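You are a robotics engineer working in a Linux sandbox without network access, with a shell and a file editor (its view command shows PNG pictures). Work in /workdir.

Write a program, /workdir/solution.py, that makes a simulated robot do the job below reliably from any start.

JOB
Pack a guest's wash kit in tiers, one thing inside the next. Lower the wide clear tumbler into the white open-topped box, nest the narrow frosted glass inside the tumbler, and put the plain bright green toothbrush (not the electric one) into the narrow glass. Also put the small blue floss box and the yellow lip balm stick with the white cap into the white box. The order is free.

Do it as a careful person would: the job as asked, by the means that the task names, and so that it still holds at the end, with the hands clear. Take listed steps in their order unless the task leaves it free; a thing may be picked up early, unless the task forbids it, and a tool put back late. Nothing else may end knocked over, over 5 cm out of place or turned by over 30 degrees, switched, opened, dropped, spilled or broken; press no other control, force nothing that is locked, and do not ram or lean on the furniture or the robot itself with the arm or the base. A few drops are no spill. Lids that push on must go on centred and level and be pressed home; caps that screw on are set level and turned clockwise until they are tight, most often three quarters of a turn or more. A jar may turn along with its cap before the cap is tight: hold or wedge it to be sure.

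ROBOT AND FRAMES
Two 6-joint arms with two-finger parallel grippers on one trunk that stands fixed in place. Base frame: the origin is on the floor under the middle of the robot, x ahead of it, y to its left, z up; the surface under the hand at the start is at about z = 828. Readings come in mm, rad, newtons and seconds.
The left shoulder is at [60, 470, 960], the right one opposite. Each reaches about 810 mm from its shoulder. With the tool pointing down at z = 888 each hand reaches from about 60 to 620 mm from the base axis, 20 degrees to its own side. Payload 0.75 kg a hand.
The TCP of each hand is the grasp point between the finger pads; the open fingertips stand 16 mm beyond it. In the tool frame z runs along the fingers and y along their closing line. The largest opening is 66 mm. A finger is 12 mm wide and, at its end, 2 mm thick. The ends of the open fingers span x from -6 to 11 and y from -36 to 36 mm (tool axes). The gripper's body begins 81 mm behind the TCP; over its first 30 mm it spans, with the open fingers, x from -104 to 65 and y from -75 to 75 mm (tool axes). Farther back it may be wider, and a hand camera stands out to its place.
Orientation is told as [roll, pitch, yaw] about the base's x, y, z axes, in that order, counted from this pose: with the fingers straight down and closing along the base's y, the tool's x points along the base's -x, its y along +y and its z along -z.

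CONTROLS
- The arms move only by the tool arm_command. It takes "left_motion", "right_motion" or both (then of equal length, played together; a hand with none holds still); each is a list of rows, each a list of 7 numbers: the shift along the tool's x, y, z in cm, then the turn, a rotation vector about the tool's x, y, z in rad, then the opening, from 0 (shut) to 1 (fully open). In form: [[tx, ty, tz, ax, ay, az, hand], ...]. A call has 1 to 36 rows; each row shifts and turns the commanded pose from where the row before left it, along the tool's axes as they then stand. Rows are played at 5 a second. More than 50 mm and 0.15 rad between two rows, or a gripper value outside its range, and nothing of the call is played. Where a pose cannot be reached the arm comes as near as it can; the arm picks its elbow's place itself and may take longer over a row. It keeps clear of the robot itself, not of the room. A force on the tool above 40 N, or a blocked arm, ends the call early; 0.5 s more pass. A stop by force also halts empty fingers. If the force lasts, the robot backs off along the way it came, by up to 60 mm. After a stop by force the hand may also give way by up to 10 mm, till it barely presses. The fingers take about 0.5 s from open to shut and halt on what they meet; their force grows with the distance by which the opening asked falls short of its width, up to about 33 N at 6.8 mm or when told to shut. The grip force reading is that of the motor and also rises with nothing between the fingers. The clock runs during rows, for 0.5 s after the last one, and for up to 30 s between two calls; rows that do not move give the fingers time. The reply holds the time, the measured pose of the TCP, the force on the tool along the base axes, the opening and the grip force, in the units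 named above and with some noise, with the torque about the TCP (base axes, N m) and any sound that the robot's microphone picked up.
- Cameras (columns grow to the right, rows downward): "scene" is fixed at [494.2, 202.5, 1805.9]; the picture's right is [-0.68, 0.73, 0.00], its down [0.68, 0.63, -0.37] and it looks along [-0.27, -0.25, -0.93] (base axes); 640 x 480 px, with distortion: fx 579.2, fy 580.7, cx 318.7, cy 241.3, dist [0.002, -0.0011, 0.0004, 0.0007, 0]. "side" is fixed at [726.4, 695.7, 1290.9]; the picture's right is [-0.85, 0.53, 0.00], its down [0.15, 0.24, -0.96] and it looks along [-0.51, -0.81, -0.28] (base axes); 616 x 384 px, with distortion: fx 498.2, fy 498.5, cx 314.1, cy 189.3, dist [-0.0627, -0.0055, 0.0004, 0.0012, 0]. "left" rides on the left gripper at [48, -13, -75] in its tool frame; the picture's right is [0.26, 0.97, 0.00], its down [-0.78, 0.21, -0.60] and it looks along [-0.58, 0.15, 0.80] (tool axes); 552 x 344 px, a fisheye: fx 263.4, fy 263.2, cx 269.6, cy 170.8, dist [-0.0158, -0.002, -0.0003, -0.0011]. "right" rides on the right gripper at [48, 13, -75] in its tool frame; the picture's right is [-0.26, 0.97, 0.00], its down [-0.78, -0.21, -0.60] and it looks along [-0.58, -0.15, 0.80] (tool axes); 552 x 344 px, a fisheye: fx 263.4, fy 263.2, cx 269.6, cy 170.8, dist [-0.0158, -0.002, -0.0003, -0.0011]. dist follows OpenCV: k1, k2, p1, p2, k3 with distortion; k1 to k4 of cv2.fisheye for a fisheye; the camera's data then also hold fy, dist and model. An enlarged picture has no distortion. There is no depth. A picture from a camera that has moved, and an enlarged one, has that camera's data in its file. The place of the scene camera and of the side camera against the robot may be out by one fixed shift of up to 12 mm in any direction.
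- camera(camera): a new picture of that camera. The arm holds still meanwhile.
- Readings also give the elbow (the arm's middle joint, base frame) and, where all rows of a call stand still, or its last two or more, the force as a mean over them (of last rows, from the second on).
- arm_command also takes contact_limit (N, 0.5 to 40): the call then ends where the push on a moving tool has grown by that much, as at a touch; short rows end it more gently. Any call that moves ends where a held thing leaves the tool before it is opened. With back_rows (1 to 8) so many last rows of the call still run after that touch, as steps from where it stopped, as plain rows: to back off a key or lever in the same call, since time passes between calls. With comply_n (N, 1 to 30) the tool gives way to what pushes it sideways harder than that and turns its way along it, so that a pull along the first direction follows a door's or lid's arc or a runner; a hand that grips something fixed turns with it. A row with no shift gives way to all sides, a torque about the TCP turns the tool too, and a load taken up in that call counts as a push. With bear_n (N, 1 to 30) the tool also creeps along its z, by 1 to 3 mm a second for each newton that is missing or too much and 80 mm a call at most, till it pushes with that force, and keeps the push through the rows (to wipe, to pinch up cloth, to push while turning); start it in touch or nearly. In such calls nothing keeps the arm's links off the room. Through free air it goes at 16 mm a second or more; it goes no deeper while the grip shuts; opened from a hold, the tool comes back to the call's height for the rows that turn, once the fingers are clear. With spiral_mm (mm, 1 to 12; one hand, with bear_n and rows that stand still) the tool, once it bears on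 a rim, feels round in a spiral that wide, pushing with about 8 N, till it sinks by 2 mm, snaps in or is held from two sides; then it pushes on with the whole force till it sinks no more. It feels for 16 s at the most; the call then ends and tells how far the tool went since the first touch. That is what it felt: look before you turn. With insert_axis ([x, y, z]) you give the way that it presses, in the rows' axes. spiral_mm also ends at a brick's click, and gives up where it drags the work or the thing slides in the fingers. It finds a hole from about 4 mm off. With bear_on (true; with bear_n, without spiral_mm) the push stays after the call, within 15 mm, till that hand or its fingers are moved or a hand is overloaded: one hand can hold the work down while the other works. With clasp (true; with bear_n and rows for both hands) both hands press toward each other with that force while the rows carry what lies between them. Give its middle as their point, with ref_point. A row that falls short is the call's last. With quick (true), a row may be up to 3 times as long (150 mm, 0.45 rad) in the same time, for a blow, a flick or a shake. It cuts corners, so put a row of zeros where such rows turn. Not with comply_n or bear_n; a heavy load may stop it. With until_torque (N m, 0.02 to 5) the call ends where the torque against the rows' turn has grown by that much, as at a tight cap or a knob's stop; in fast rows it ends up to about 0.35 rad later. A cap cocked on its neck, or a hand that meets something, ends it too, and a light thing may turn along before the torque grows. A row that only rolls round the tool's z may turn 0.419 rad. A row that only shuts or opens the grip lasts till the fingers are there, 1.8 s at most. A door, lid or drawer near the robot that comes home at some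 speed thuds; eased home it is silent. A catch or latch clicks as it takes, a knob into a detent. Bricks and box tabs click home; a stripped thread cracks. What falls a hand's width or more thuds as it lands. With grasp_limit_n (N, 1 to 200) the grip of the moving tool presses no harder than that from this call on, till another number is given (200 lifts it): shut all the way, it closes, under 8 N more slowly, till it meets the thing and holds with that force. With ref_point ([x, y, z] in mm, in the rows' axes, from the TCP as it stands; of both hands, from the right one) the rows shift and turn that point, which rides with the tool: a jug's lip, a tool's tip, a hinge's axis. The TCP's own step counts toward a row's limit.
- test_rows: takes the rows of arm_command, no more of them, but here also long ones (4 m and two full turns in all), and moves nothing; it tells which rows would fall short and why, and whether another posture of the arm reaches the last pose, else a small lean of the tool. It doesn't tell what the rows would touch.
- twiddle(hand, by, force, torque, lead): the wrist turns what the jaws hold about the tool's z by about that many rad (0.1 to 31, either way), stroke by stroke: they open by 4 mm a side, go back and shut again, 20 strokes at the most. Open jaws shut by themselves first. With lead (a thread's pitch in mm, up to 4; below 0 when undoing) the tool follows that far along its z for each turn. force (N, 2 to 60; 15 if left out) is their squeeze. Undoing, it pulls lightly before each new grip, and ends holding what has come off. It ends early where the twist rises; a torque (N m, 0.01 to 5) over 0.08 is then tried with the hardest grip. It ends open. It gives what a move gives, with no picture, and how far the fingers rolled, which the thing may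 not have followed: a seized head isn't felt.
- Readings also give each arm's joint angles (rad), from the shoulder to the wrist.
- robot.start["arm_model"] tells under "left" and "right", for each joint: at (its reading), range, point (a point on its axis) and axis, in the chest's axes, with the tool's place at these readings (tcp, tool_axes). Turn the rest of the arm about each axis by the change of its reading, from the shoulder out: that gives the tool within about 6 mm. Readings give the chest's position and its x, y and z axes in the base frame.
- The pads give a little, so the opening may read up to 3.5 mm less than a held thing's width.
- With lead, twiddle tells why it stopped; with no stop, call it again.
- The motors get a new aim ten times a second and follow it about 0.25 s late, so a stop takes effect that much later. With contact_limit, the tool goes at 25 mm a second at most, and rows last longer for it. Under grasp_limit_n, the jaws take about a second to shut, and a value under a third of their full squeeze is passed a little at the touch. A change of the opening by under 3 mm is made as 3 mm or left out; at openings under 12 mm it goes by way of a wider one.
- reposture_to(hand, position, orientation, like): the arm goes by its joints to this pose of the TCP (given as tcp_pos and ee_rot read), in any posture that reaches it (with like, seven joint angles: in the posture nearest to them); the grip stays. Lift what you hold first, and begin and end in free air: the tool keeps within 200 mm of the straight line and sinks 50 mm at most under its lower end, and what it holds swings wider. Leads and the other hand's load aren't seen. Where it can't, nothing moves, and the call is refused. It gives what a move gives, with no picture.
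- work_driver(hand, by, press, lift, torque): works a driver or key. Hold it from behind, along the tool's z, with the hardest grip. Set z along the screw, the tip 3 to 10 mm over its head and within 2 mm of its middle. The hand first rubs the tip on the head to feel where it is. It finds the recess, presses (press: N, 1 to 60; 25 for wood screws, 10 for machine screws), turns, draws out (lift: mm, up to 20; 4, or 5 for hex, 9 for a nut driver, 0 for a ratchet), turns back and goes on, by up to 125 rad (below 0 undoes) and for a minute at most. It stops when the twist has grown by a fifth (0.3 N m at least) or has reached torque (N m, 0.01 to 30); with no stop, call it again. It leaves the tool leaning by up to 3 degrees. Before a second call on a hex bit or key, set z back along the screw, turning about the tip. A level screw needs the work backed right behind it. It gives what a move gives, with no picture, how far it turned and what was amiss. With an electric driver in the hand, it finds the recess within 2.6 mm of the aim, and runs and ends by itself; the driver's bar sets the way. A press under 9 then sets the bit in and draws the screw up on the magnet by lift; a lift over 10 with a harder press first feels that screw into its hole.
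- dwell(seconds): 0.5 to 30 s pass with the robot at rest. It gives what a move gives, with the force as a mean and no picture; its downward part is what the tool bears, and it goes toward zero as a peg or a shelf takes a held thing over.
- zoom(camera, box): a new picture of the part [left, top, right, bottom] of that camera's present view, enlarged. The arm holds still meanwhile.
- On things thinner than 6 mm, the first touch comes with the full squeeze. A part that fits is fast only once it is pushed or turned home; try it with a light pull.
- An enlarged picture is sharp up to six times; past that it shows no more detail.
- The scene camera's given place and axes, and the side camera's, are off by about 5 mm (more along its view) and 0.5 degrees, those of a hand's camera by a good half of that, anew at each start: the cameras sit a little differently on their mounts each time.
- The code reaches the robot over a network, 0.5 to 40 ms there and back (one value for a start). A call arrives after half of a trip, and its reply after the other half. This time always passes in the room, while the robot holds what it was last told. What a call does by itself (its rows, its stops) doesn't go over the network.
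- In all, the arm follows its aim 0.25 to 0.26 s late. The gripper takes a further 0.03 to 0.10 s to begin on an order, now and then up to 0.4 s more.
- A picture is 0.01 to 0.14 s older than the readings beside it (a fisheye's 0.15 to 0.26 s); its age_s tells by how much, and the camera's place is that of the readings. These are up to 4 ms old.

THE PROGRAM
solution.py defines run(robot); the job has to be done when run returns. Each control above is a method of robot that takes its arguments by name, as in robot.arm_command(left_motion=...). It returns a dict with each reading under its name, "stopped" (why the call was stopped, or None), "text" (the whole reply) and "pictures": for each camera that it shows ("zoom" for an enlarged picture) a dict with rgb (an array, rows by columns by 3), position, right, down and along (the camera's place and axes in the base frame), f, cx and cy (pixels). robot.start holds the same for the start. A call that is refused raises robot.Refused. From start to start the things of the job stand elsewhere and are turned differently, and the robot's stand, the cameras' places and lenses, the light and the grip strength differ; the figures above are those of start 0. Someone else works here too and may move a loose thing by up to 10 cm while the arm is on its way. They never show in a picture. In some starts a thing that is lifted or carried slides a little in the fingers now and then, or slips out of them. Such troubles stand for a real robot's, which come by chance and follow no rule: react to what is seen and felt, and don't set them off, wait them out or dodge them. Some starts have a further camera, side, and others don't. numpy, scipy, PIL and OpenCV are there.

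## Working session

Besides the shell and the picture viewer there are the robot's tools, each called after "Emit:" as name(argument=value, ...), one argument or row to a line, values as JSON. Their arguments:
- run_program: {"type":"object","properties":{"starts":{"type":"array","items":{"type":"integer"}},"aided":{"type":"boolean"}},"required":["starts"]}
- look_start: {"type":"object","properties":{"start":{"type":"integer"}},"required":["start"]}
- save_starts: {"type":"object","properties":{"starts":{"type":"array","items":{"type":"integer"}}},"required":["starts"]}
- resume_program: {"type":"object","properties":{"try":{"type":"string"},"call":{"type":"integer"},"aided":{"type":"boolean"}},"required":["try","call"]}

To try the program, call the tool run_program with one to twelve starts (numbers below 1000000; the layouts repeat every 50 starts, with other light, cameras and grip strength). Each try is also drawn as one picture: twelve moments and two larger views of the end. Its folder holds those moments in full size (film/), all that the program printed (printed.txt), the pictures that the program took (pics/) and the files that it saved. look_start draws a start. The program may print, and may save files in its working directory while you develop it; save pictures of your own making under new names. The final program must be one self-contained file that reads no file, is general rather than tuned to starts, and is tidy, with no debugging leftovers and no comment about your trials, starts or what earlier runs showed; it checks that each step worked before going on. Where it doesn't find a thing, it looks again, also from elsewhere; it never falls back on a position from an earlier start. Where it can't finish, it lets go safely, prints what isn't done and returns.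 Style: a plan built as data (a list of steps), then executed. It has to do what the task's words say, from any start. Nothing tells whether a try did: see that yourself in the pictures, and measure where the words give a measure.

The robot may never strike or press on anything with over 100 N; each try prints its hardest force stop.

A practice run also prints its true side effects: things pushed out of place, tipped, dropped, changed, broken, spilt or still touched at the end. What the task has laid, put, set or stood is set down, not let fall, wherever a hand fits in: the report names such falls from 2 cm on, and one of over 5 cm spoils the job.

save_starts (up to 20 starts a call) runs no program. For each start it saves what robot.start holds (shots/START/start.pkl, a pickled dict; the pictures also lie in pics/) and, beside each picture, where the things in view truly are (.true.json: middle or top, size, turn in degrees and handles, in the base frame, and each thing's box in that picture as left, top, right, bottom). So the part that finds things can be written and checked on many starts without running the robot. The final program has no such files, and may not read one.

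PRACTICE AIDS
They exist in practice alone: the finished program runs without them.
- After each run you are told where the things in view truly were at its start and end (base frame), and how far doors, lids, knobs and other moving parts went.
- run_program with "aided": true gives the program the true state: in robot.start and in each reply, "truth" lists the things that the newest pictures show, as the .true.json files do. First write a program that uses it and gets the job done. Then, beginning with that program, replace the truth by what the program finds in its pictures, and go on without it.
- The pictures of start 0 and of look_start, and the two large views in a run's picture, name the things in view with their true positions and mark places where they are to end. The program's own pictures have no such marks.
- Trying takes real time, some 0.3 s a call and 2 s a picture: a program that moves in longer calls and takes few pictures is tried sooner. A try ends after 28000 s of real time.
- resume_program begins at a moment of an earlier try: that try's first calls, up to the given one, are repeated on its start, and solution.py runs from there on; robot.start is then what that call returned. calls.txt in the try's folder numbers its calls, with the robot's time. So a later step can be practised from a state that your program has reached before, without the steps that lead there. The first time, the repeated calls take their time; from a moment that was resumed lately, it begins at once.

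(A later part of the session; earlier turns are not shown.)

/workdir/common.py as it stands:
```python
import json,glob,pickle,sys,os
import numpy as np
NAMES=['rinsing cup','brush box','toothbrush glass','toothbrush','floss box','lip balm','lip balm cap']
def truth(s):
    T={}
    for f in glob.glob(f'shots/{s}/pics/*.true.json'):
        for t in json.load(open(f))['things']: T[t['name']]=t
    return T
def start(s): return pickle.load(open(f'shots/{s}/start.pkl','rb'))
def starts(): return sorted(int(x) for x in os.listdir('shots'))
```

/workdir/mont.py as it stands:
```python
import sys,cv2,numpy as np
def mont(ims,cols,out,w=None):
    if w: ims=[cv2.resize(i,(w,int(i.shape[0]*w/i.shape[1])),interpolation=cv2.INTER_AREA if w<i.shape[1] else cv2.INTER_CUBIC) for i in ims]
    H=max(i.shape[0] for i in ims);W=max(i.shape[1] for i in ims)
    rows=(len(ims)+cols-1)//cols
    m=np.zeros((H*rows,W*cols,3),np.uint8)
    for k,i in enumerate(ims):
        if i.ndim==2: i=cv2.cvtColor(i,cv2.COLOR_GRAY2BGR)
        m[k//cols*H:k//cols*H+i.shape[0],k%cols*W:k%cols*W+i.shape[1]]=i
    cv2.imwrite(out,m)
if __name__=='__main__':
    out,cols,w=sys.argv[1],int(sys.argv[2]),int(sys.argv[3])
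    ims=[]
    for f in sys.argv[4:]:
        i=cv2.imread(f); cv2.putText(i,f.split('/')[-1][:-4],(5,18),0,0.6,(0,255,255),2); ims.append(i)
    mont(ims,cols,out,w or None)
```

```bash
cd /workdir && cat src/p5_room.py dbg.py build.py t9.py dev.py; ls runs | tail -20
```

```text
# ---------------------------------------------------------------- clearances

def beyond(*excesses):
    """The distance from a corner of a solid, given how far a point lies outside each of its faces."""
    worst = functools.reduce(np.maximum, excesses)
    return np.where(worst > 0, np.sqrt(sum(np.maximum(e, 0) ** 2 for e in excesses)), worst)


class Body:
    """A thing as points along its edges and as a distance function."""

    def __init__(self, kind):
        self.kind, h = kind, kind.height
        if kind.round:
            r = kind.half[0]
            levels = [(r, h), (r - kind.wall, h), (r - kind.taper, 0)] + [(r, z) for z in np.arange(8, h, 8) if not kind.wall]
            points = [circle(radius, 6) * radius + [0, 0, z] for radius, z in levels]
        else:
            points = [block(cuboid(*kind.half, 0, h), 0, 7)[:, :3], cuboid(*kind.half, 0, h).reshape(-1, 3)]
            inner = block(cuboid(*np.subtract(kind.half, kind.wall), 0, h), 0, 6)[:, :3]
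            points.append(inner[inner[:, Z] == h])
        self.points = np.vstack(points).astype(np.float32)
        self.centre, self.radius = np.array([0, 0, h / 2]), kind.radius
        self.sunk = np.full(len(self.points), 10.0)

    def distance(self, points):
        x, y, z = np.moveaxis(points, -1, 0)
        k = self.kind
        if k.round:
            side = np.sqrt(x * x + y * y) - k.half[0] + k.taper * np.clip(1 - z / k.height, 0, 1)
        else:
            side = beyond(np.abs(x) - k.half[0], np.abs(y) - k.half[1])
        outside = beyond(side, np.maximum(z - k.height, -z))
        if not k.wall:
            return outside
        inside = np.minimum(beyond(-side - k.wall, z - k.height), z - k.floor)
        return np.where(side < -k.wall, inside, outside)


class HandBody:
    """The same for a hand. Its parts are given by x, y and how far they lie behind the fingertips."""

    BACK = (0, 40, 58, 64, 72, 76, 89)
    X_LOW = (-2, -15.5, -24, -27, -27, -19, -19)
    X_HIGH = (8.5, 17, 24.5, 27, 27, 19, 19)
    THICK = (1.6, 19, 25.5, 25.5, 25.5, 25.5, 25.5)
    PARTS = ((-19, 19, 75, 89, 114), (-33, 33, 50, 110, 116), (41, 65, 21, 85, 135), (-117, -63, 25, 113, 156),
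             (-63, 41, 25, 116, 156), (-35, 35, 35, 156, 250))

    def __init__(self, opening):
        self.half_opening = opening / 2
        back = np.array([0, 7, 14, 22, 30, 40, 50, 58, 64, 72, 80])
        points = [np.stack([np.interp(back, self.BACK, xs), side * (opening / 2 + ys), FINGERTIP - back], 1)
                  for xs in (self.X_LOW, self.X_HIGH) for side in (-1, 1)
                  for ys in (0.09 * back, np.interp(back, self.BACK, self.THICK))]
        for x0, x1, y, s0, s1 in self.PARTS:
            corners = cuboid((x1 - x0) / 2, y, FINGERTIP - s0, FINGERTIP - s1) + [(x0 + x1) / 2, 0, 0]
            points += [corners.reshape(-1, 3), block(corners, 0, 45)[:, :3]]
        self.points = np.vstack(points).astype(np.float32)
        self.centre, self.radius = np.array([-15, 0, -105]), 140
        self.sunk = np.where(self.points[:, Z] > 0, 8.0, 0.0)    # the fingertips may come close to the counter

    def distance(self, points):
        x, y, back = points[..., X], np.abs(points[..., Y]), FINGERTIP - points[..., Z]
        low, high, thick = (np.interp(back, self.BACK, v).astype(np.float32) for v in (self.X_LOW, self.X_HIGH, self.THICK))
        out = y - self.half_opening
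        gap = beyond(0.94 * np.maximum(low - x, x - high), np.maximum(0.09 * back - out, 0.92 * (out - thick)),
                     np.maximum(-back, back - 89))
        for x0, x1, half, s0, s1 in self.PARTS:
            gap = np.minimum(gap, beyond(np.maximum(x0 - x, x - x1), y - half, np.maximum(s0 - back, back - s1)))
        return gap


BODIES = {name: Body(kind) for name, kind in KINDS.items()}
hand_body = functools.lru_cache(None)(HandBody)


class Counter:
    """Where the counter has been seen bare. Anything else behind its front edge counts as clutter."""

    CORNER, CELL, SHAPE, CLUTTER = np.array([150.0, -600.0]), 5.0, (150, 260), 112.0

    def __init__(self):
        index = np.stack(np.meshgrid(*map(np.arange, self.SHAPE), indexing="ij"), -1)
        self.cells = np.dstack([self.CORNER + self.CELL * index, np.full(self.SHAPE, COUNTER)])
        self.wood, self.other, self.covered = np.zeros((3,) + self.SHAPE)
        self.room = self.apart = np.zeros(self.SHAPE, np.float32)

    def add(self, view, eye, things):
        """Let a view vote on each cell that neither the robot nor one of these things hides."""
        hidden, to_camera = np.zeros_like(view.wood), invert(eye)
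        for name, pose in things.items():
            points = apply(to_camera @ pose, BODIES[name].points)
            if points[:, Z].min() > 0:
                hull = cv2.convexHull(np.round(view.project(points)).astype(np.int32))
                cv2.fillConvexPoly(hidden, hull, 1.0)
                cv2.polylines(hidden, [hull], True, 1.0, 5)
        points = apply(to_camera, self.cells)
        pixel = view.project(points)
        steepness = (eye[Z, 3] - COUNTER) / np.linalg.norm(points, axis=-1)
        wood, black, hidden = (lookup(image, pixel[..., 0], pixel[..., 1]) for image in (view.wood, view.black, hidden))
        weight = view.shows(pixel) * np.clip(steepness - 0.55, 0, 1)
        self.covered += weight * hidden
        weight = weight * (hidden < 0.5) * (black < 0.5)
        self.wood += weight * wood
        self.other += weight * (1 - wood)
        bare = (self.wood + 0.02 * self.covered > 0.6 * self.other).astype(np.uint8)
        bare = cv2.morphologyEx(cv2.morphologyEx(bare, cv2.MORPH_CLOSE, np.ones((3, 3))), cv2.MORPH_OPEN, np.ones((3, 3)))
        wide = bare.sum(0) > 25
        front = int(np.median(bare.argmax(0)[wide])) if wide.any() else 0
        bare[:front] = 0
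        self.room = self.CELL * (cv2.distanceTransform(bare, cv2.DIST_L2, 5) - 0.5)
        bare[:front + 4] = 1
        self.apart = self.CELL * (cv2.distanceTransform(bare, cv2.DIST_L2, 5) - 0.5)

    def at(self, table, points):
        index = (points[..., :2] - self.CORNER) / self.CELL
        return lookup(table, index[..., 1], index[..., 0])

    def gap(self, points, sunk):
        above = points[..., Z] - COUNTER
        return np.minimum(above + sunk, np.maximum(self.at(self.apart, points), above - self.CLUTTER))


def clearance(body, poses, things, counter=None):
    """The least gap between a body at each pose and the (name, pose) things and the counter, up to 40."""
    shape, poses = poses.shape[:-2], poses.reshape(-1, 4, 4)
    gaps, centres = np.full(len(poses), 40.0), poses[:, :3, :3] @ body.centre + poses[:, :3, 3]
    for name, pose in things:
        other = BODIES[name]
        near = np.flatnonzero(other.distance(apply(invert(pose), centres)) < body.radius + 40)
        for part in np.array_split(near, len(near) // 150 + 1):
            relative = (invert(pose) @ poses[part]).astype(np.float32)
            gaps[part] = np.minimum.reduce([gaps[part], other.distance(apply(relative, body.points)).min(-1),
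                                            body.distance(apply(invert(relative), other.points)).min(-1)])
    if counter is not None and len(poses):
        gaps = np.minimum(gaps, counter.gap(apply(poses, body.points), body.sunk).min(-1))
    return gaps.reshape(shape)
import time as _time, traceback as _tb, builtins as _bi
_TN={'box':'brush box','tumbler':'rinsing cup','glass':'toothbrush glass','floss':'floss box','balm':'lip balm','brush':'toothbrush'}
_log=open('log.txt','w'); _S={'n':0,'T':{},'call':0,'t':0,'pic':0}
np.set_printoptions(suppress=True,precision=1,linewidth=200)
def _L(*a): _bi.print(f"[{_S['call']} {_S['t']:.0f}s]",*a,file=_log,flush=True)
def print(*a):
    _L('>>',*a)
    if not a[0].startswith('Plan'): _bi.print(f"[{_S['call']}]",*a)
class _R:
    def __init__(s,r): s.r=r; s.start=r.start; s.Refused=r.Refused
    def __getattr__(s,k):
        def f(**kw):
            r=getattr(s.r,k)(**kw); _S['call']+=1; _S['t']=r.get('clock',_S['t']); _S['T']={t['name']:t for t in r.get('truth',[])} or _S['T']
            if k=='arm_command':
                h='left' if 'left_motion' in kw else 'right'; _S['F']=r[h+'_contact_force']
                if np.linalg.norm(_S['F'])>33: _L('  force',_S['F'],'bend',r[h+'_joint angles'][3])
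                if r['stopped']: _L('STOP',r['stopped'])
                for line in r['text'].split('\n'):
                    if any(w in line for w in ('sound','heard','thud','short','reach')): _L('TEXT',line[:200])
            return r
        return f
def _fmt(S): return ' '.join(f"{n[:3]}:{s.clear:.1f}/{s.support:.2f}{'' if s.seen else '!' if s.missing else '?'}" for n,s in S.items() if s.clear>.2)
_fit=Belief.fit
def _fit2(b,v,names,hunt=True):
    before={n:(invert(b.eye(v))@b.pose(n)@KINDS[n].middle)[:3,3] for n in names if n in KINDS}
    S=_fit(b,v,names,hunt)
    if 'fingers' in names: return S
    jump=max([np.linalg.norm((invert(b.eye(v))@b.pose(n)@KINDS[n].middle)[:3,3]-p) for n,p in before.items() if S[n].seen]+[0])
    k=2 if v.camera!='scene' else 1
    im=cv2.resize(np.ascontiguousarray(v.lens['rgb'][...,::-1]),None,fx=k,fy=k,interpolation=cv2.INTER_CUBIC)
    for n,T in zip(names,b.relative(v,names,b.mean)):
        t=v.trace(KINDS[n].outline,T[None],b.walls(v,n)); o,f=v.edges(t,2)
        for p,c,ff,oo in zip(t.pixel,t.clear,f,o):
            if abs(p).max()<5000: cv2.circle(im,tuple(int(a) for a in np.round((p+.5)*k-.5)),k,(0,255,255) if ff and abs(oo)<1.2 else (0,0,255) if c else (255,128,0),-1)
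    cv2.imwrite(f"f{_S['call']:03d}.jpg",im,[cv2.IMWRITE_JPEG_QUALITY,80])
    held=[n for n in names if b.anchors[n].bearer in HANDS]; x=''
    for n in held:
        T=b.pose(n); t=_S['T'].get(_TN[n]); x+=f" held {(T@KINDS[n].middle)[:3,3]} tilt {np.arccos(np.clip(T[2,2],-1,1))/DEG:.1f}"+(f" true {t['centre']} {t['tilt']}" if t else '')
    _L('  fit',v.camera[0],_fmt(S),f'jump {jump:.1f}',x); return S
Belief.fit=_fit2
def _wrap(cls,name,before=None,after=None):
    old=getattr(cls,name)
    def new(s,*a,**k):
        if before: before(s,*a,**k)
        r=old(s,*a,**k)
        if after: after(s,r,*a,**k)
        return r
    setattr(cls,name,new)
_wrap(Job,'pick',lambda s,m:_L('PICK',m.name,m.hand,f'lean {np.arccos(-m.grip[2,2])/DEG:.0f} cost {m.cost:.1f} from',s.belief.pose(m.name)[:3,3],'to',m.target[:3,3]))
_wrap(Job,'place',lambda s,st:_L('PLACE',st.words))
_wrap(Arm,'lower',None,lambda s,r,pose,*a,**k:_L('  lower',(s.pose-pose)[:3,3],'F',_S['F']))
_wrap(Arm,'settle',None,lambda s,r,pose,*a,**k:_L('  settle',(s.pose-pose)[:3,3],f"{np.linalg.norm(step_of(invert(pose)@s.pose)[3:])/DEG:.1f}"))
_wrap(Arm,'set_fingers',None,lambda s,r,o,**k:_L('  fingers',o,'->',s.width))
import pickle as _pk
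def _dump(s,things,home):
    _pk.dump(dict(mean=s.belief.mean,counter=s.counter.__dict__,things=things,home=home,arms={h:a.__dict__ for h,a in s.belief.arms.items()}),open(f"plan{_S['call']:03d}.pkl",'wb'))
_wrap(Planner,'plan',_dump)
_run=run
def run(robot):
    t0=_time.time()
    try: _run(_R(robot))
    finally: _L('END real %.0f cpu %.0f'%(_time.time()-t0,_time.process_time()))
import glob,sys
src=''.join(open(f).read() for f in sorted(glob.glob('/workdir/src/p*.py')))
open('/workdir/solution.py','w').write(src+''.join('\n\n'+open(f).read() for f in sys.argv[1:]))
from dev import *
from common import *
def setup(s):
    st=start(s); T=truth(s); b=Belief(st); c=Counter()
    if any(TN[n] not in T for n in KINDS): return None
    th={n:true_pose(T,n) for n in KINDS}
    edge=th['brush'][0,3]-152; P=c.cells
    bare=(P[...,0]>edge)&(P[...,0]<edge+470)&(P[...,1]>min(th['balm'][1,3]-170,th['glass'][1,3]-40))&(P[...,1]<480)
    for n,t in T.items():
        if n not in TN.values() and 'cap' not in n and 'size' in t and 'foot_top_z' in t and t['foot_top_z'][0]>820:
            q=apply(invert(flat([*t['centre'][:2],t['yaw']*DEG])),P); bare&=~((abs(q[...,0])<t['size'][0]/2+4)&(abs(q[...,1])<t['size'][1]/2+4))
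    bare&=~((P[...,0]>edge+290)&(P[...,1]>th['brush'][1,3]+210))
    c.bare=bare.astype(np.uint8); o=c.bare.copy(); o[P[:,0,0]<edge+20]=1
    c.room,c.apart=(c.CELL*(cv2.distanceTransform(m,cv2.DIST_L2,5)-.5) for m in (c.bare,o))
    return b,c,th
def describe(P,plan,th):
    out=[]
    for st in plan:
        m=P.move(st,th); pl=place_of(m.target)
        out.append(f"{st.name[:3]}{'' if st.holder else '@%d,%d'%tuple(pl[:2])}{',%d'%(pl[2]/DEG) if st.name=='box' else ''} {m.hand[0]}{np.arccos(-m.grip[2,2])/DEG:.0f}:{m.cost:.0f}"); th=after(m,th)
    return ' | '.join(out)
if __name__=='__main__':
  for s in map(int,sys.argv[1:]):
    x=setup(s)
    if not x: print(s,'missing'); continue
    b,c,th=x; P=Planner(b,c,1); t0=time.time()
    try: plan=P.plan(th,th['box']); print(s,f'{time.time()-t0:.0f}s',describe(P,plan,th),flush=True)
    except Trouble as e: print(s,f'{time.time()-t0:.0f}s',e,flush=True)
import glob,pickle,time,sys,os,json
_src=''.join(open(f).read() for f in sorted(glob.glob('/workdir/src/p*.py')))
exec(compile(_src,'/workdir/build/all.py','exec'))
os.makedirs('/workdir/build',exist_ok=True); open('/workdir/build/all.py','w').write(_src)
from mont import mont
np.set_printoptions(linewidth=200,suppress=True,precision=2)
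TN={'box':'brush box','tumbler':'rinsing cup','glass':'toothbrush glass','floss':'floss box','balm':'lip balm','brush':'toothbrush'}
def true_pose(T,n):
    t=T[TN[n]]; c=t['centre']
    if n=='brush': return shift(c[0],c[1]+4.5,828)@spin(Z,np.pi)@KINDS[n].rests[0][0]
    return shift(c[0],c[1],828)@spin(Z,t['yaw']*DEG)
def sketch(b,v,names,k=2,fingers=False):
    im=cv2.resize(np.ascontiguousarray(v.lens['rgb'][...,::-1]),None,fx=k,fy=k,interpolation=cv2.INTER_CUBIC)
    for n,T in zip(names,b.relative(v,names,b.mean)):
        t=v.trace(finger_outline(b.opening[v.camera]) if n=='fingers' else KINDS[n].outline,T[None],b.walls(v,n)); o,f=v.edges(t,2)
        for p,c,ff,oo in zip(t.pixel,t.clear,f,o):
            if abs(p).max()<5000: cv2.circle(im,tuple(int(a) for a in np.round((p+.5)*k-.5)),1,(0,255,255) if ff and abs(oo)<1.2 else (0,0,255) if c else (255,128,0),-1)
    return im
def fmt(S): return ' '.join(f"{n[:3]}:{s.clear:.1f}/{s.support:.2f}{'' if s.seen else '!' if s.missing else '?'}" for n,s in S.items())
005_start3
005_start9
006_start0
007_start0
007_start1
007_start10
007_start11
007_start2
007_start3
007_start4
007_start5
007_start6
007_start7
007_start8
007_start9
008_start14
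009_start12
009_start14
010_start12
010_start14
```

```bash
cd /workdir && python3 build.py dbg.py && python3 -c "
import ast;ast.parse(open('solution.py').read())"
```

```text
(no output)
```

Emit:
run_program(
  starts=[12,14,0,3],
  aided=true,
)

```text
start 12: the program ran to its end; ended at 132 s after 74 calls; force stops 0; side effects: brush box was pushed out of place; brush box is still touched; picture: runs/011_start12/film.png
truly, at the start (base frame, mm): rinsing cup middle [356.0, -31.0, 874.0], turned -126.0 degrees; brush box middle [513.0, -63.0, 890.0], turned -60.0 degrees; toothbrush glass middle [561.0, -216.0, 881.0], turned 126.0 degrees; toothbrush middle [284.0, -120.0, 833.0], turned -90.0 degrees; floss box middle [285.0, 56.0, 853.0], turned 33.0 degrees; lip balm middle [330.0, -210.0, 856.0], turned -90.0 degrees; lip balm cap middle [330.0, -210.0, 881.0], turned -90.0 degrees; ultraviolet box lid middle [584.0, 370.0, 885.0], turned to -0.0 degrees (shut 0.0, open 100.0); battery tester test button middle [546.0, 566.0, 851.0], slid to -0.0 (shut 0.0, open 3.0); ultraviolet box start button middle [513.0, 290.0, 861.0], slid to -0.0 (shut 0.0, open 3.0); ultraviolet box middle [566.0, 370.0, 853.0], turned -90.0 degrees; rechargeable battery middle [530.0, 650.0, 853.0], turned -80.0 degrees; battery tester middle [580.0, 570.0, 848.0], turned -84.0 degrees; rechargeable battery middle [550.0, 685.0, 853.0], turned -80.0 degrees; soap dispenser pump middle [638.0, 170.0, 988.0], slid to -0.0 (shut 0.0, open 14.0)
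truly, at the end (base frame, mm): rinsing cup middle [356.0, -31.0, 874.0], turned -126.0 degrees; brush box middle [416.0, 131.0, 1202.0], turned -110.0 degrees; toothbrush glass middle [561.0, -216.0, 881.0], turned 126.0 degrees; toothbrush middle [284.0, -120.0, 833.0], turned -90.0 degrees; floss box middle [285.0, 56.0, 853.0], turned 33.0 degrees; lip balm middle [330.0, -210.0, 856.0], turned -90.0 degrees; lip balm cap middle [330.0, -210.0, 881.0], turned -90.0 degrees; soap dispenser pump middle [638.0, 170.0, 988.0], slid to -0.0 (shut 0.0, open 14.0); ultraviolet box start button middle [513.0, 290.0, 861.0], slid to -0.0 (shut 0.0, open 3.0); basin tap lever middle [675.0, -675.0, 1027.0], turned to -0.0 degrees (shut 0.0, open 26.0); cleaning sponge middle [550.0, 140.0, 843.0]
truly, parts that move: ultraviolet box lid turns from 0 (shut) to 100 (open) degrees: -0 at the start, -0 to -0 on the way, -0 at the end; battery tester test button slides from 0 (shut) to 3 (open) mm: -0 at the start, -0 to -0 on the way, -0 at the end; ultraviolet box start button slides from 0 (shut) to 3 (open) mm: -0 at the start, -0 to -0 on the way, -0 at the end; soap dispenser pump slides from 0 (shut) to 14 (open) mm: -0 at the start, -0 to -0 on the way, -0 at the end; basin tap lever turns from 0 (shut) to 26 (open) degrees: -0 at the start, -0 to -0 on the way, -0 at the end; battery charger power switch turns from 0 (shut) to 12 (open) degrees: -0 at the start, -0 to -0 on the way, -0 at the end
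[65] Trouble: the white box did not go all the way down
[66] Trouble: the left hand has no clear way
[67] Trouble: the left hand has no clear way
[68] Trouble: the left hand has no clear way
[69] Trouble: the left hand has no clear way
[70] Trouble: the left hand has no clear way
[71] Trouble: the left hand has no clear way
[72] Trouble: the left hand has no clear way
[73] Trouble: the left hand has no clear way
[74] Trouble: the left hand has no clear way

start 14: the program ran to its end; ended at 492 s after 304 calls; force stops 0; side effects: green toothbrush was dropped, not set down; picture: runs/011_start14/film.png
truly, at the start (base frame, mm): rinsing cup middle [400.0, 255.0, 874.0], turned 44.0 degrees; brush box middle [355.0, 82.0, 890.0], turned -21.0 degrees; toothbrush glass middle [590.0, -97.0, 881.0], turned -47.0 degrees; toothbrush middle [284.0, -20.0, 833.0], turned -90.0 degrees; floss box middle [251.0, 316.0, 853.0], turned 170.0 degrees; lip balm middle [330.0, -110.0, 856.0], turned -90.0 degrees; lip balm cap middle [330.0, -110.0, 881.0], turned -90.0 degrees; soap dispenser pump middle [638.0, 270.0, 988.0], slid to -0.0 (shut 0.0, open 14.0); cleaning sponge middle [550.0, 240.0, 843.0]; ultraviolet box start button middle [513.0, 390.0, 861.0], slid to -0.0 (shut 0.0, open 3.0)
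truly, at the end (base frame, mm): rinsing cup middle [382.0, 72.0, 878.0], turned 69.0 degrees; brush box middle [355.0, 82.0, 890.0], turned -21.0 degrees; toothbrush glass middle [374.0, 68.0, 897.0], turned -54.0 degrees; toothbrush middle [274.0, 182.0, 833.0], turned 73.0 degrees; floss box middle [308.0, 76.0, 857.0], turned 157.0 degrees; lip balm middle [319.0, 97.0, 860.0], turned 146.0 degrees; ultraviolet box start button middle [513.0, 390.0, 861.0], slid to -0.0 (shut 0.0, open 3.0); ultraviolet box lid middle [584.0, 470.0, 885.0], turned to -0.0 degrees (shut 0.0, open 100.0); ultraviolet box middle [566.0, 470.0, 853.0], turned -90.0 degrees; basin tap lever middle [675.0, -575.0, 1027.0], turned to -0.0 degrees (shut 0.0, open 26.0); battery tester test button middle [546.0, 666.0, 851.0], slid to -0.0 (shut 0.0, open 3.0); soap dispenser pump middle [638.0, 270.0, 988.0], slid to -0.0 (shut 0.0, open 14.0)
truly, parts that move: soap dispenser pump slides from 0 (shut) to 14 (open) mm: -0 at the start, -0 to -0 on the way, -0 at the end; ultraviolet box start button slides from 0 (shut) to 3 (open) mm: -0 at the start, -0 to -0 on the way, -0 at the end; ultraviolet box lid turns from 0 (shut) to 100 (open) degrees: -0 at the start, -0 to -0 on the way, -0 at the end; battery tester test button slides from 0 (shut) to 3 (open) mm: -0 at the start, -0 to -0 on the way, -0 at the end; basin tap lever turns from 0 (shut) to 26 (open) degrees: -0 at the start, -0 to -0 on the way, -0 at the end; middle vanity drawer slides from 0 (shut) to 350 (open) mm: 0 at the start, 0 to 0 on the way, 0 at the end
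[251] Trouble: the toothbrush is not in the fingers

start 0: the program ran to its end; ended at 691 s after 423 calls; force stops 0; side effects: green toothbrush was dropped, not set down; picture: runs/011_start0/film.png
truly, at the start (base frame, mm): rinsing cup middle [306.0, 235.0, 874.0], turned -5.0 degrees; brush box middle [502.0, 63.0, 890.0], turned -3.0 degrees; toothbrush glass middle [581.0, -44.0, 881.0], turned 89.0 degrees; toothbrush middle [284.0, -20.0, 833.0], turned -90.0 degrees; floss box middle [364.0, 116.0, 853.0], turned -149.0 degrees; lip balm middle [330.0, -110.0, 856.0], turned -90.0 degrees; lip balm cap middle [330.0, -110.0, 881.0], turned -90.0 degrees; soap dispenser pump middle [638.0, 270.0, 988.0], slid to -0.0 (shut 0.0, open 14.0); cleaning sponge middle [550.0, 240.0, 843.0]; ultraviolet box start button middle [513.0, 390.0, 861.0], slid to -0.0 (shut 0.0, open 3.0); soap dispenser middle [650.0, 270.0, 895.0], turned -90.0 degrees
truly, at the end (base frame, mm): rinsing cup middle [526.0, 60.0, 878.0], turned -117.0 degrees; brush box middle [500.0, 59.0, 890.0], turned -3.0 degrees; toothbrush glass middle [526.0, 59.0, 897.0], turned -164.0 degrees; toothbrush middle [380.0, 110.0, 833.0], turned -60.0 degrees; floss box middle [456.0, 41.0, 857.0], turned 178.0 degrees; lip balm middle [459.0, 65.0, 860.0], turned -30.0 degrees; basin tap lever middle [675.0, -575.0, 1027.0], turned to -0.0 degrees (shut 0.0, open 26.0); soap dispenser pump middle [638.0, 270.0, 988.0], slid to -0.0 (shut 0.0, open 14.0)
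truly, parts that move: soap dispenser pump slides from 0 (shut) to 14 (open) mm: -0 at the start, -0 to -0 on the way, -0 at the end; ultraviolet box start button slides from 0 (shut) to 3 (open) mm: -0 at the start, -0 to -0 on the way, -0 at the end; ultraviolet box lid turns from 0 (shut) to 100 (open) degrees: -0 at the start, -0 to -0 on the way, -0 at the end; basin tap lever turns from 0 (shut) to 26 (open) degrees: -0 at the start, -0 to -0 on the way, -0 at the end; battery tester test button slides from 0 (shut) to 3 (open) mm: -0 at the start, -0 to -0 on the way, -0 at the end; battery charger power switch turns from 0 (shut) to 12 (open) degrees: -0 at the start, -0 to -0 on the way, -0 at the end
[195] Trouble: the lip balm does not sit in the fingers as it should

start 3: the program ran to its end; ended at 603 s after 334 calls; force stops 0; side effects: rinse cup on the floor; brush box was pushed out of place; rinse cup was dropped, not set down; picture: runs/011_start3/film.png
truly, at the start (base frame, mm): rinsing cup middle [367.0, 171.0, 874.0], turned -68.0 degrees; brush box middle [508.0, 31.0, 890.0], turned 160.0 degrees; toothbrush glass middle [462.0, -151.0, 881.0], turned 166.0 degrees; toothbrush middle [334.0, -70.0, 833.0], turned -90.0 degrees; floss box middle [370.0, 87.0, 853.0], turned 3.0 degrees; lip balm middle [380.0, -160.0, 856.0], turned -90.0 degrees; lip balm cap middle [380.0, -160.0, 881.0], turned -90.0 degrees; cleaning sponge middle [600.0, 190.0, 843.0]
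truly, at the end (base frame, mm): rinsing cup middle [297.0, -170.0, 60.0], turned -62.0 degrees; brush box middle [490.0, -246.0, 890.0], turned -171.0 degrees; toothbrush glass middle [462.0, -151.0, 881.0], turned 166.0 degrees; toothbrush middle [334.0, -71.0, 833.0], turned -89.0 degrees; floss box middle [370.0, 87.0, 853.0], turned 3.0 degrees; lip balm middle [380.0, -160.0, 856.0], turned -90.0 degrees; ultraviolet box start button middle [563.0, 340.0, 861.0], slid to -0.0 (shut 0.0, open 3.0); lip balm cap middle [380.0, -160.0, 881.0], turned -90.0 degrees; ultraviolet box lid middle [634.0, 420.0, 885.0], turned to -0.0 degrees (shut 0.0, open 100.0); ultraviolet box middle [616.0, 420.0, 853.0], turned -90.0 degrees
truly, parts that move: ultraviolet box start button slides from 0 (shut) to 3 (open) mm: -0 at the start, -0 to -0 on the way, -0 at the end; ultraviolet box lid turns from 0 (shut) to 100 (open) degrees: -0 at the start, -0 to -0 on the way, -0 at the end; soap dispenser pump slides from 0 (shut) to 14 (open) mm: -0 at the start, -0 to -0 on the way, -0 at the end; battery tester test button slides from 0 (shut) to 3 (open) mm: -0 at the start, -0 to -0 on the way, -0 at the end; basin tap lever turns from 0 (shut) to 26 (open) degrees: -0 at the start, -0 to -0 on the way, -0 at the end
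[35] Trouble: the white box is not where it was
[145] Trouble: the right arm stopped in row 6 (right hand): the held thing left the tool; the commanded pose is now the measured one
[172] Trouble: the right hand has no clear way
[173] Trouble: the right hand has no clear way
[212] Trouble: the right arm stopped in row 9 (right hand): the held thing left the tool; the commanded pose is now the measured one
[238] Trouble: not found: tumbler
[262] Trouble: not found: tumbler
[286] Trouble: not found: tumbler
[310] Trouble: not found: tumbler
[334] Trouble: not found: tumbler
```

```bash
cd /workdir; ls runs/011_start14 | head -30; grep -n -A60 "PICK brush" runs/011_start14/log.txt | head -150
```

```text
calls.txt
f004.jpg
f005.jpg
f008.jpg
f010.jpg
f014.jpg
f015.jpg
f017.jpg
f019.jpg
f021.jpg
f023.jpg
f026.jpg
f028.jpg
f030.jpg
f032.jpg
f037.jpg
f038.jpg
f040.jpg
f041.jpg
f046.jpg
f047.jpg
f053.jpg
f054.jpg
f056.jpg
f057.jpg
f058.jpg
f060.jpg
f063.jpg
f082.jpg
f085.jpg
150:[237 366s] PICK brush left lean 70 cost 3.2 from [392.2 -27.4 833. ] to [378.7  67.8 850. ]
151-[240 376s]   fingers 35 -> 35.0
152-[243 388s]   fit l box:0.3/0.81 bru:0.5/0.85 jump 0.8 
153-[245 390s]   fit l bru:0.5/0.81 jump 0.5 
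154-[246 391s]   settle [0.8 0.7 0.5] 0.3
155-[247 391s]   fit l bru:0.5/0.77 jump 0.2 
156-[249 394s]   lower [1.3 0.6 1. ] F [1.3, -5.0, 5.2]
157-[250 395s]   settle [ 0.1 -0.6  0.2] 0.2
158-[251 397s]   fingers 0 -> 18.2
159-[251 397s] >> Trouble: the toothbrush is not in the fingers
160-[252 398s]   fingers 35 -> 35.0
161-[257 413s]   fit s box:1.0/0.83 jump 0.1 
162-[259 413s]   fit s bru:1.0/0.81 jump 0.6 
163-[259 413s] >> Plan: put the toothbrush into the narrow glass
164:[259 413s] PICK brush left lean 70 cost 3.2 from [407.6 -27.5 833. ] to [378.7  67.8 850. ]
165-[260 415s]   fingers 35 -> 35.0
166-[263 427s]   fit l box:0.3/0.83 bru:0.8/0.79 jump 0.6 
167-[265 429s]   fit l bru:0.7/0.76 jump 0.4 
168-[268 432s]   settle [ 0.6  0.7 -0.4] 0.2
169-[269 432s]   fit l bru:0.6/0.78 jump 0.3 
170-[271 435s]   lower [2.  0.  0.4] F [1.5, -4.0, 6.4]
171-[272 436s]   settle [0.6 0.9 0.3] 0.2
172-[273 438s]   fingers 0 -> 9.0
173-[275 440s]   fit l bru:0.4/0.81 jump 0.6  held [314.5 -26.1 865.2] tilt 89.3 true [310.0, -30.0, 865.0] 90
174-[275 440s] PLACE put the toothbrush into the narrow glass
175-[278 453s]   fit l bru:0.4/0.80 jump 0.2  held [ 339.    58.6 1077.8] tilt 22.0 true [338.0, 55.0, 1079.0] 22
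176-[278 453s]   fit l  jump 0.0 
177-[279 453s]   fit s box:0.9/0.78 jump 0.1 
178-[281 458s]   fit l bru:0.4/0.89 jump 0.3  held [ 379.5   67.7 1068.3] tilt 0.7 true [379.0, 66.0, 1069.0] 1
179-[281 458s]   fit l  jump 0.0 
180-[282 458s]   fit s box:1.0/0.75 jump 0.0 
181-[285 462s]   settle [ 0.3 -0.1  0.4] 0.2
182-[286 462s]   fit l bru:0.4/0.89 jump 0.2  held [ 379.5   68.1 1061.1] tilt 0.2 true [379.0, 66.0, 1062.0] 0
183-[286 462s]   fit l  jump 0.0 
184-[287 462s]   fit s box:1.0/0.74 jump 0.0 
185-[289 465s]   settle [ 0.  -0.2 -0.9] 0.3
186-[292 469s]   lower [-0.6  0.6  0.9] F [3.1, -1.5, 5.5]
187-[293 470s]   settle [-0.1  0.6  0.7] 0.3
188-[296 475s]   lower [-0.1  0.3  1.3] F [3.5, 0.0, 5.4]
189-[299 478s]   lower [ 0.7 -1.1  9.2] F [3.4, -0.6, 8.8]
190-[300 480s]   fingers 35 -> 35.0
191-[302 482s]   fit l bru:0.3/0.35? jump 0.0 
192-[302 482s]   fit l bru:0.3/0.35? jump 0.0 
193-[302 482s]   fit l bru:0.3/0.35? jump 0.0 
194-[303 487s] TEXT heard: thud
195-[304 492s] END real 1277 cpu 38
```

View /workdir/runs/011_start14/film.png

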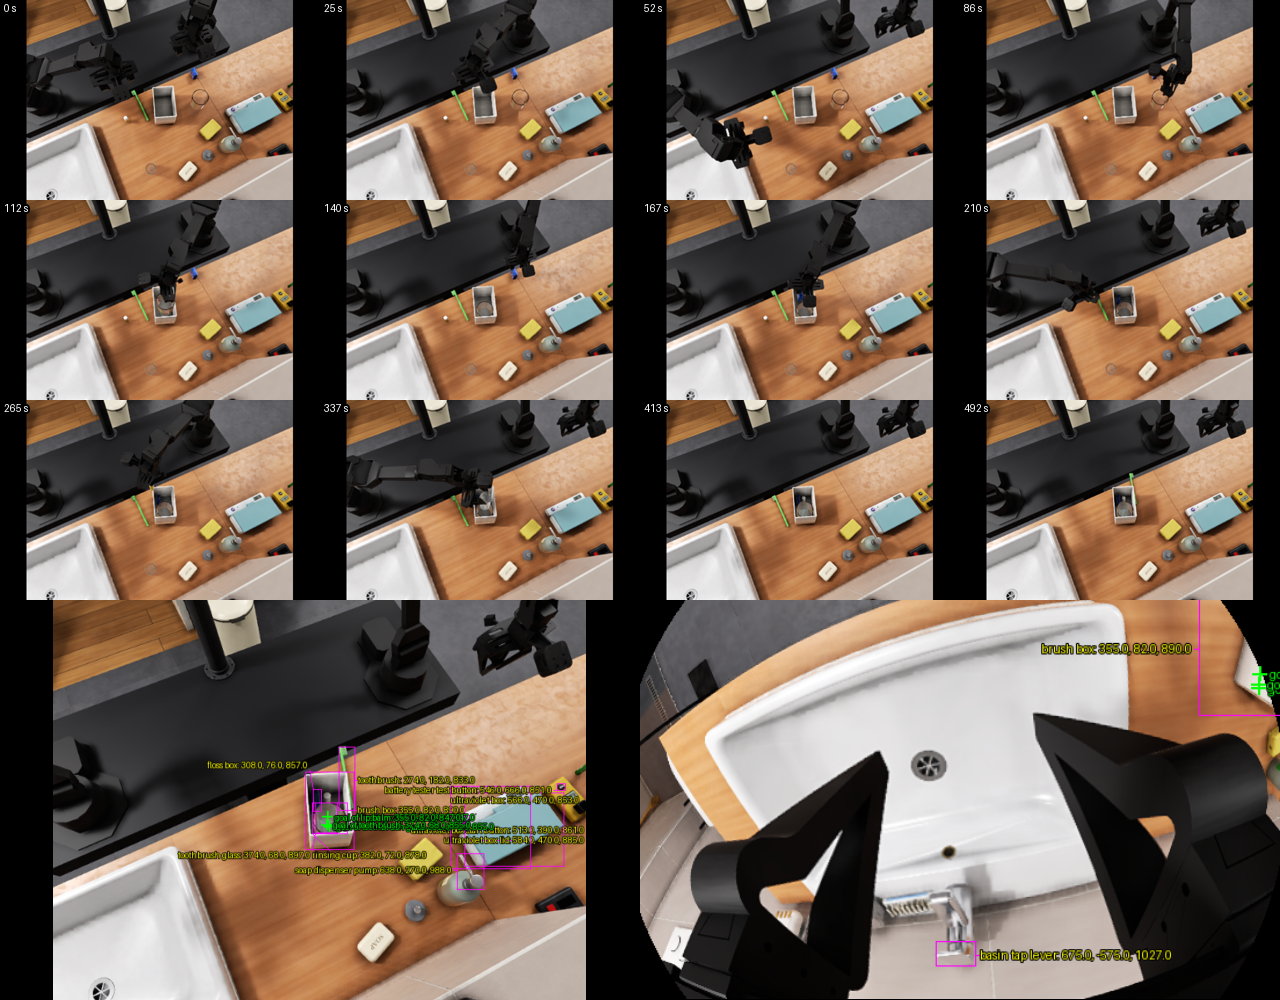

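```bash
cd /workdir && ls runs/011_start14/pics | tail -30; R=runs/011_start14; python3 mont.py v/a.png 3 620 $R/f243.jpg $R/f247.jpg $R/f269.jpg $R/f275.jpg $R/f286.jpg $R/f302.jpg; tail -12 $R/calls.txt | cut -c1-250
```

```text
293_scene.json
293_scene.png
294_zoom.json
294_zoom.png
295_zoom.json
295_zoom.png
296_zoom.json
296_zoom.png
300_left.json
300_left.png
302_left.json
302_left.png
306_left.json
306_left.png
313_left.json
313_left.png
316_left.json
316_left.png
317_zoom.json
317_zoom.png
319_left.json
319_left.png
320_zoom.json
320_zoom.png
325_left.json
325_left.png
326_zoom.json
326_zoom.png
341_left.json
341_left.png
293 470.2 s arm_command
294 471.8 s arm_command
295 473.3 s arm_command
296 474.8 s arm_command
297 475.9 s arm_command
298 477.1 s arm_command
299 478.2 s arm_command
300 479.5 s arm_command
301 482.1 s arm_command
302 482.1 s camera
303 487.2 s arm_command
304 491.5 s arm_command
```

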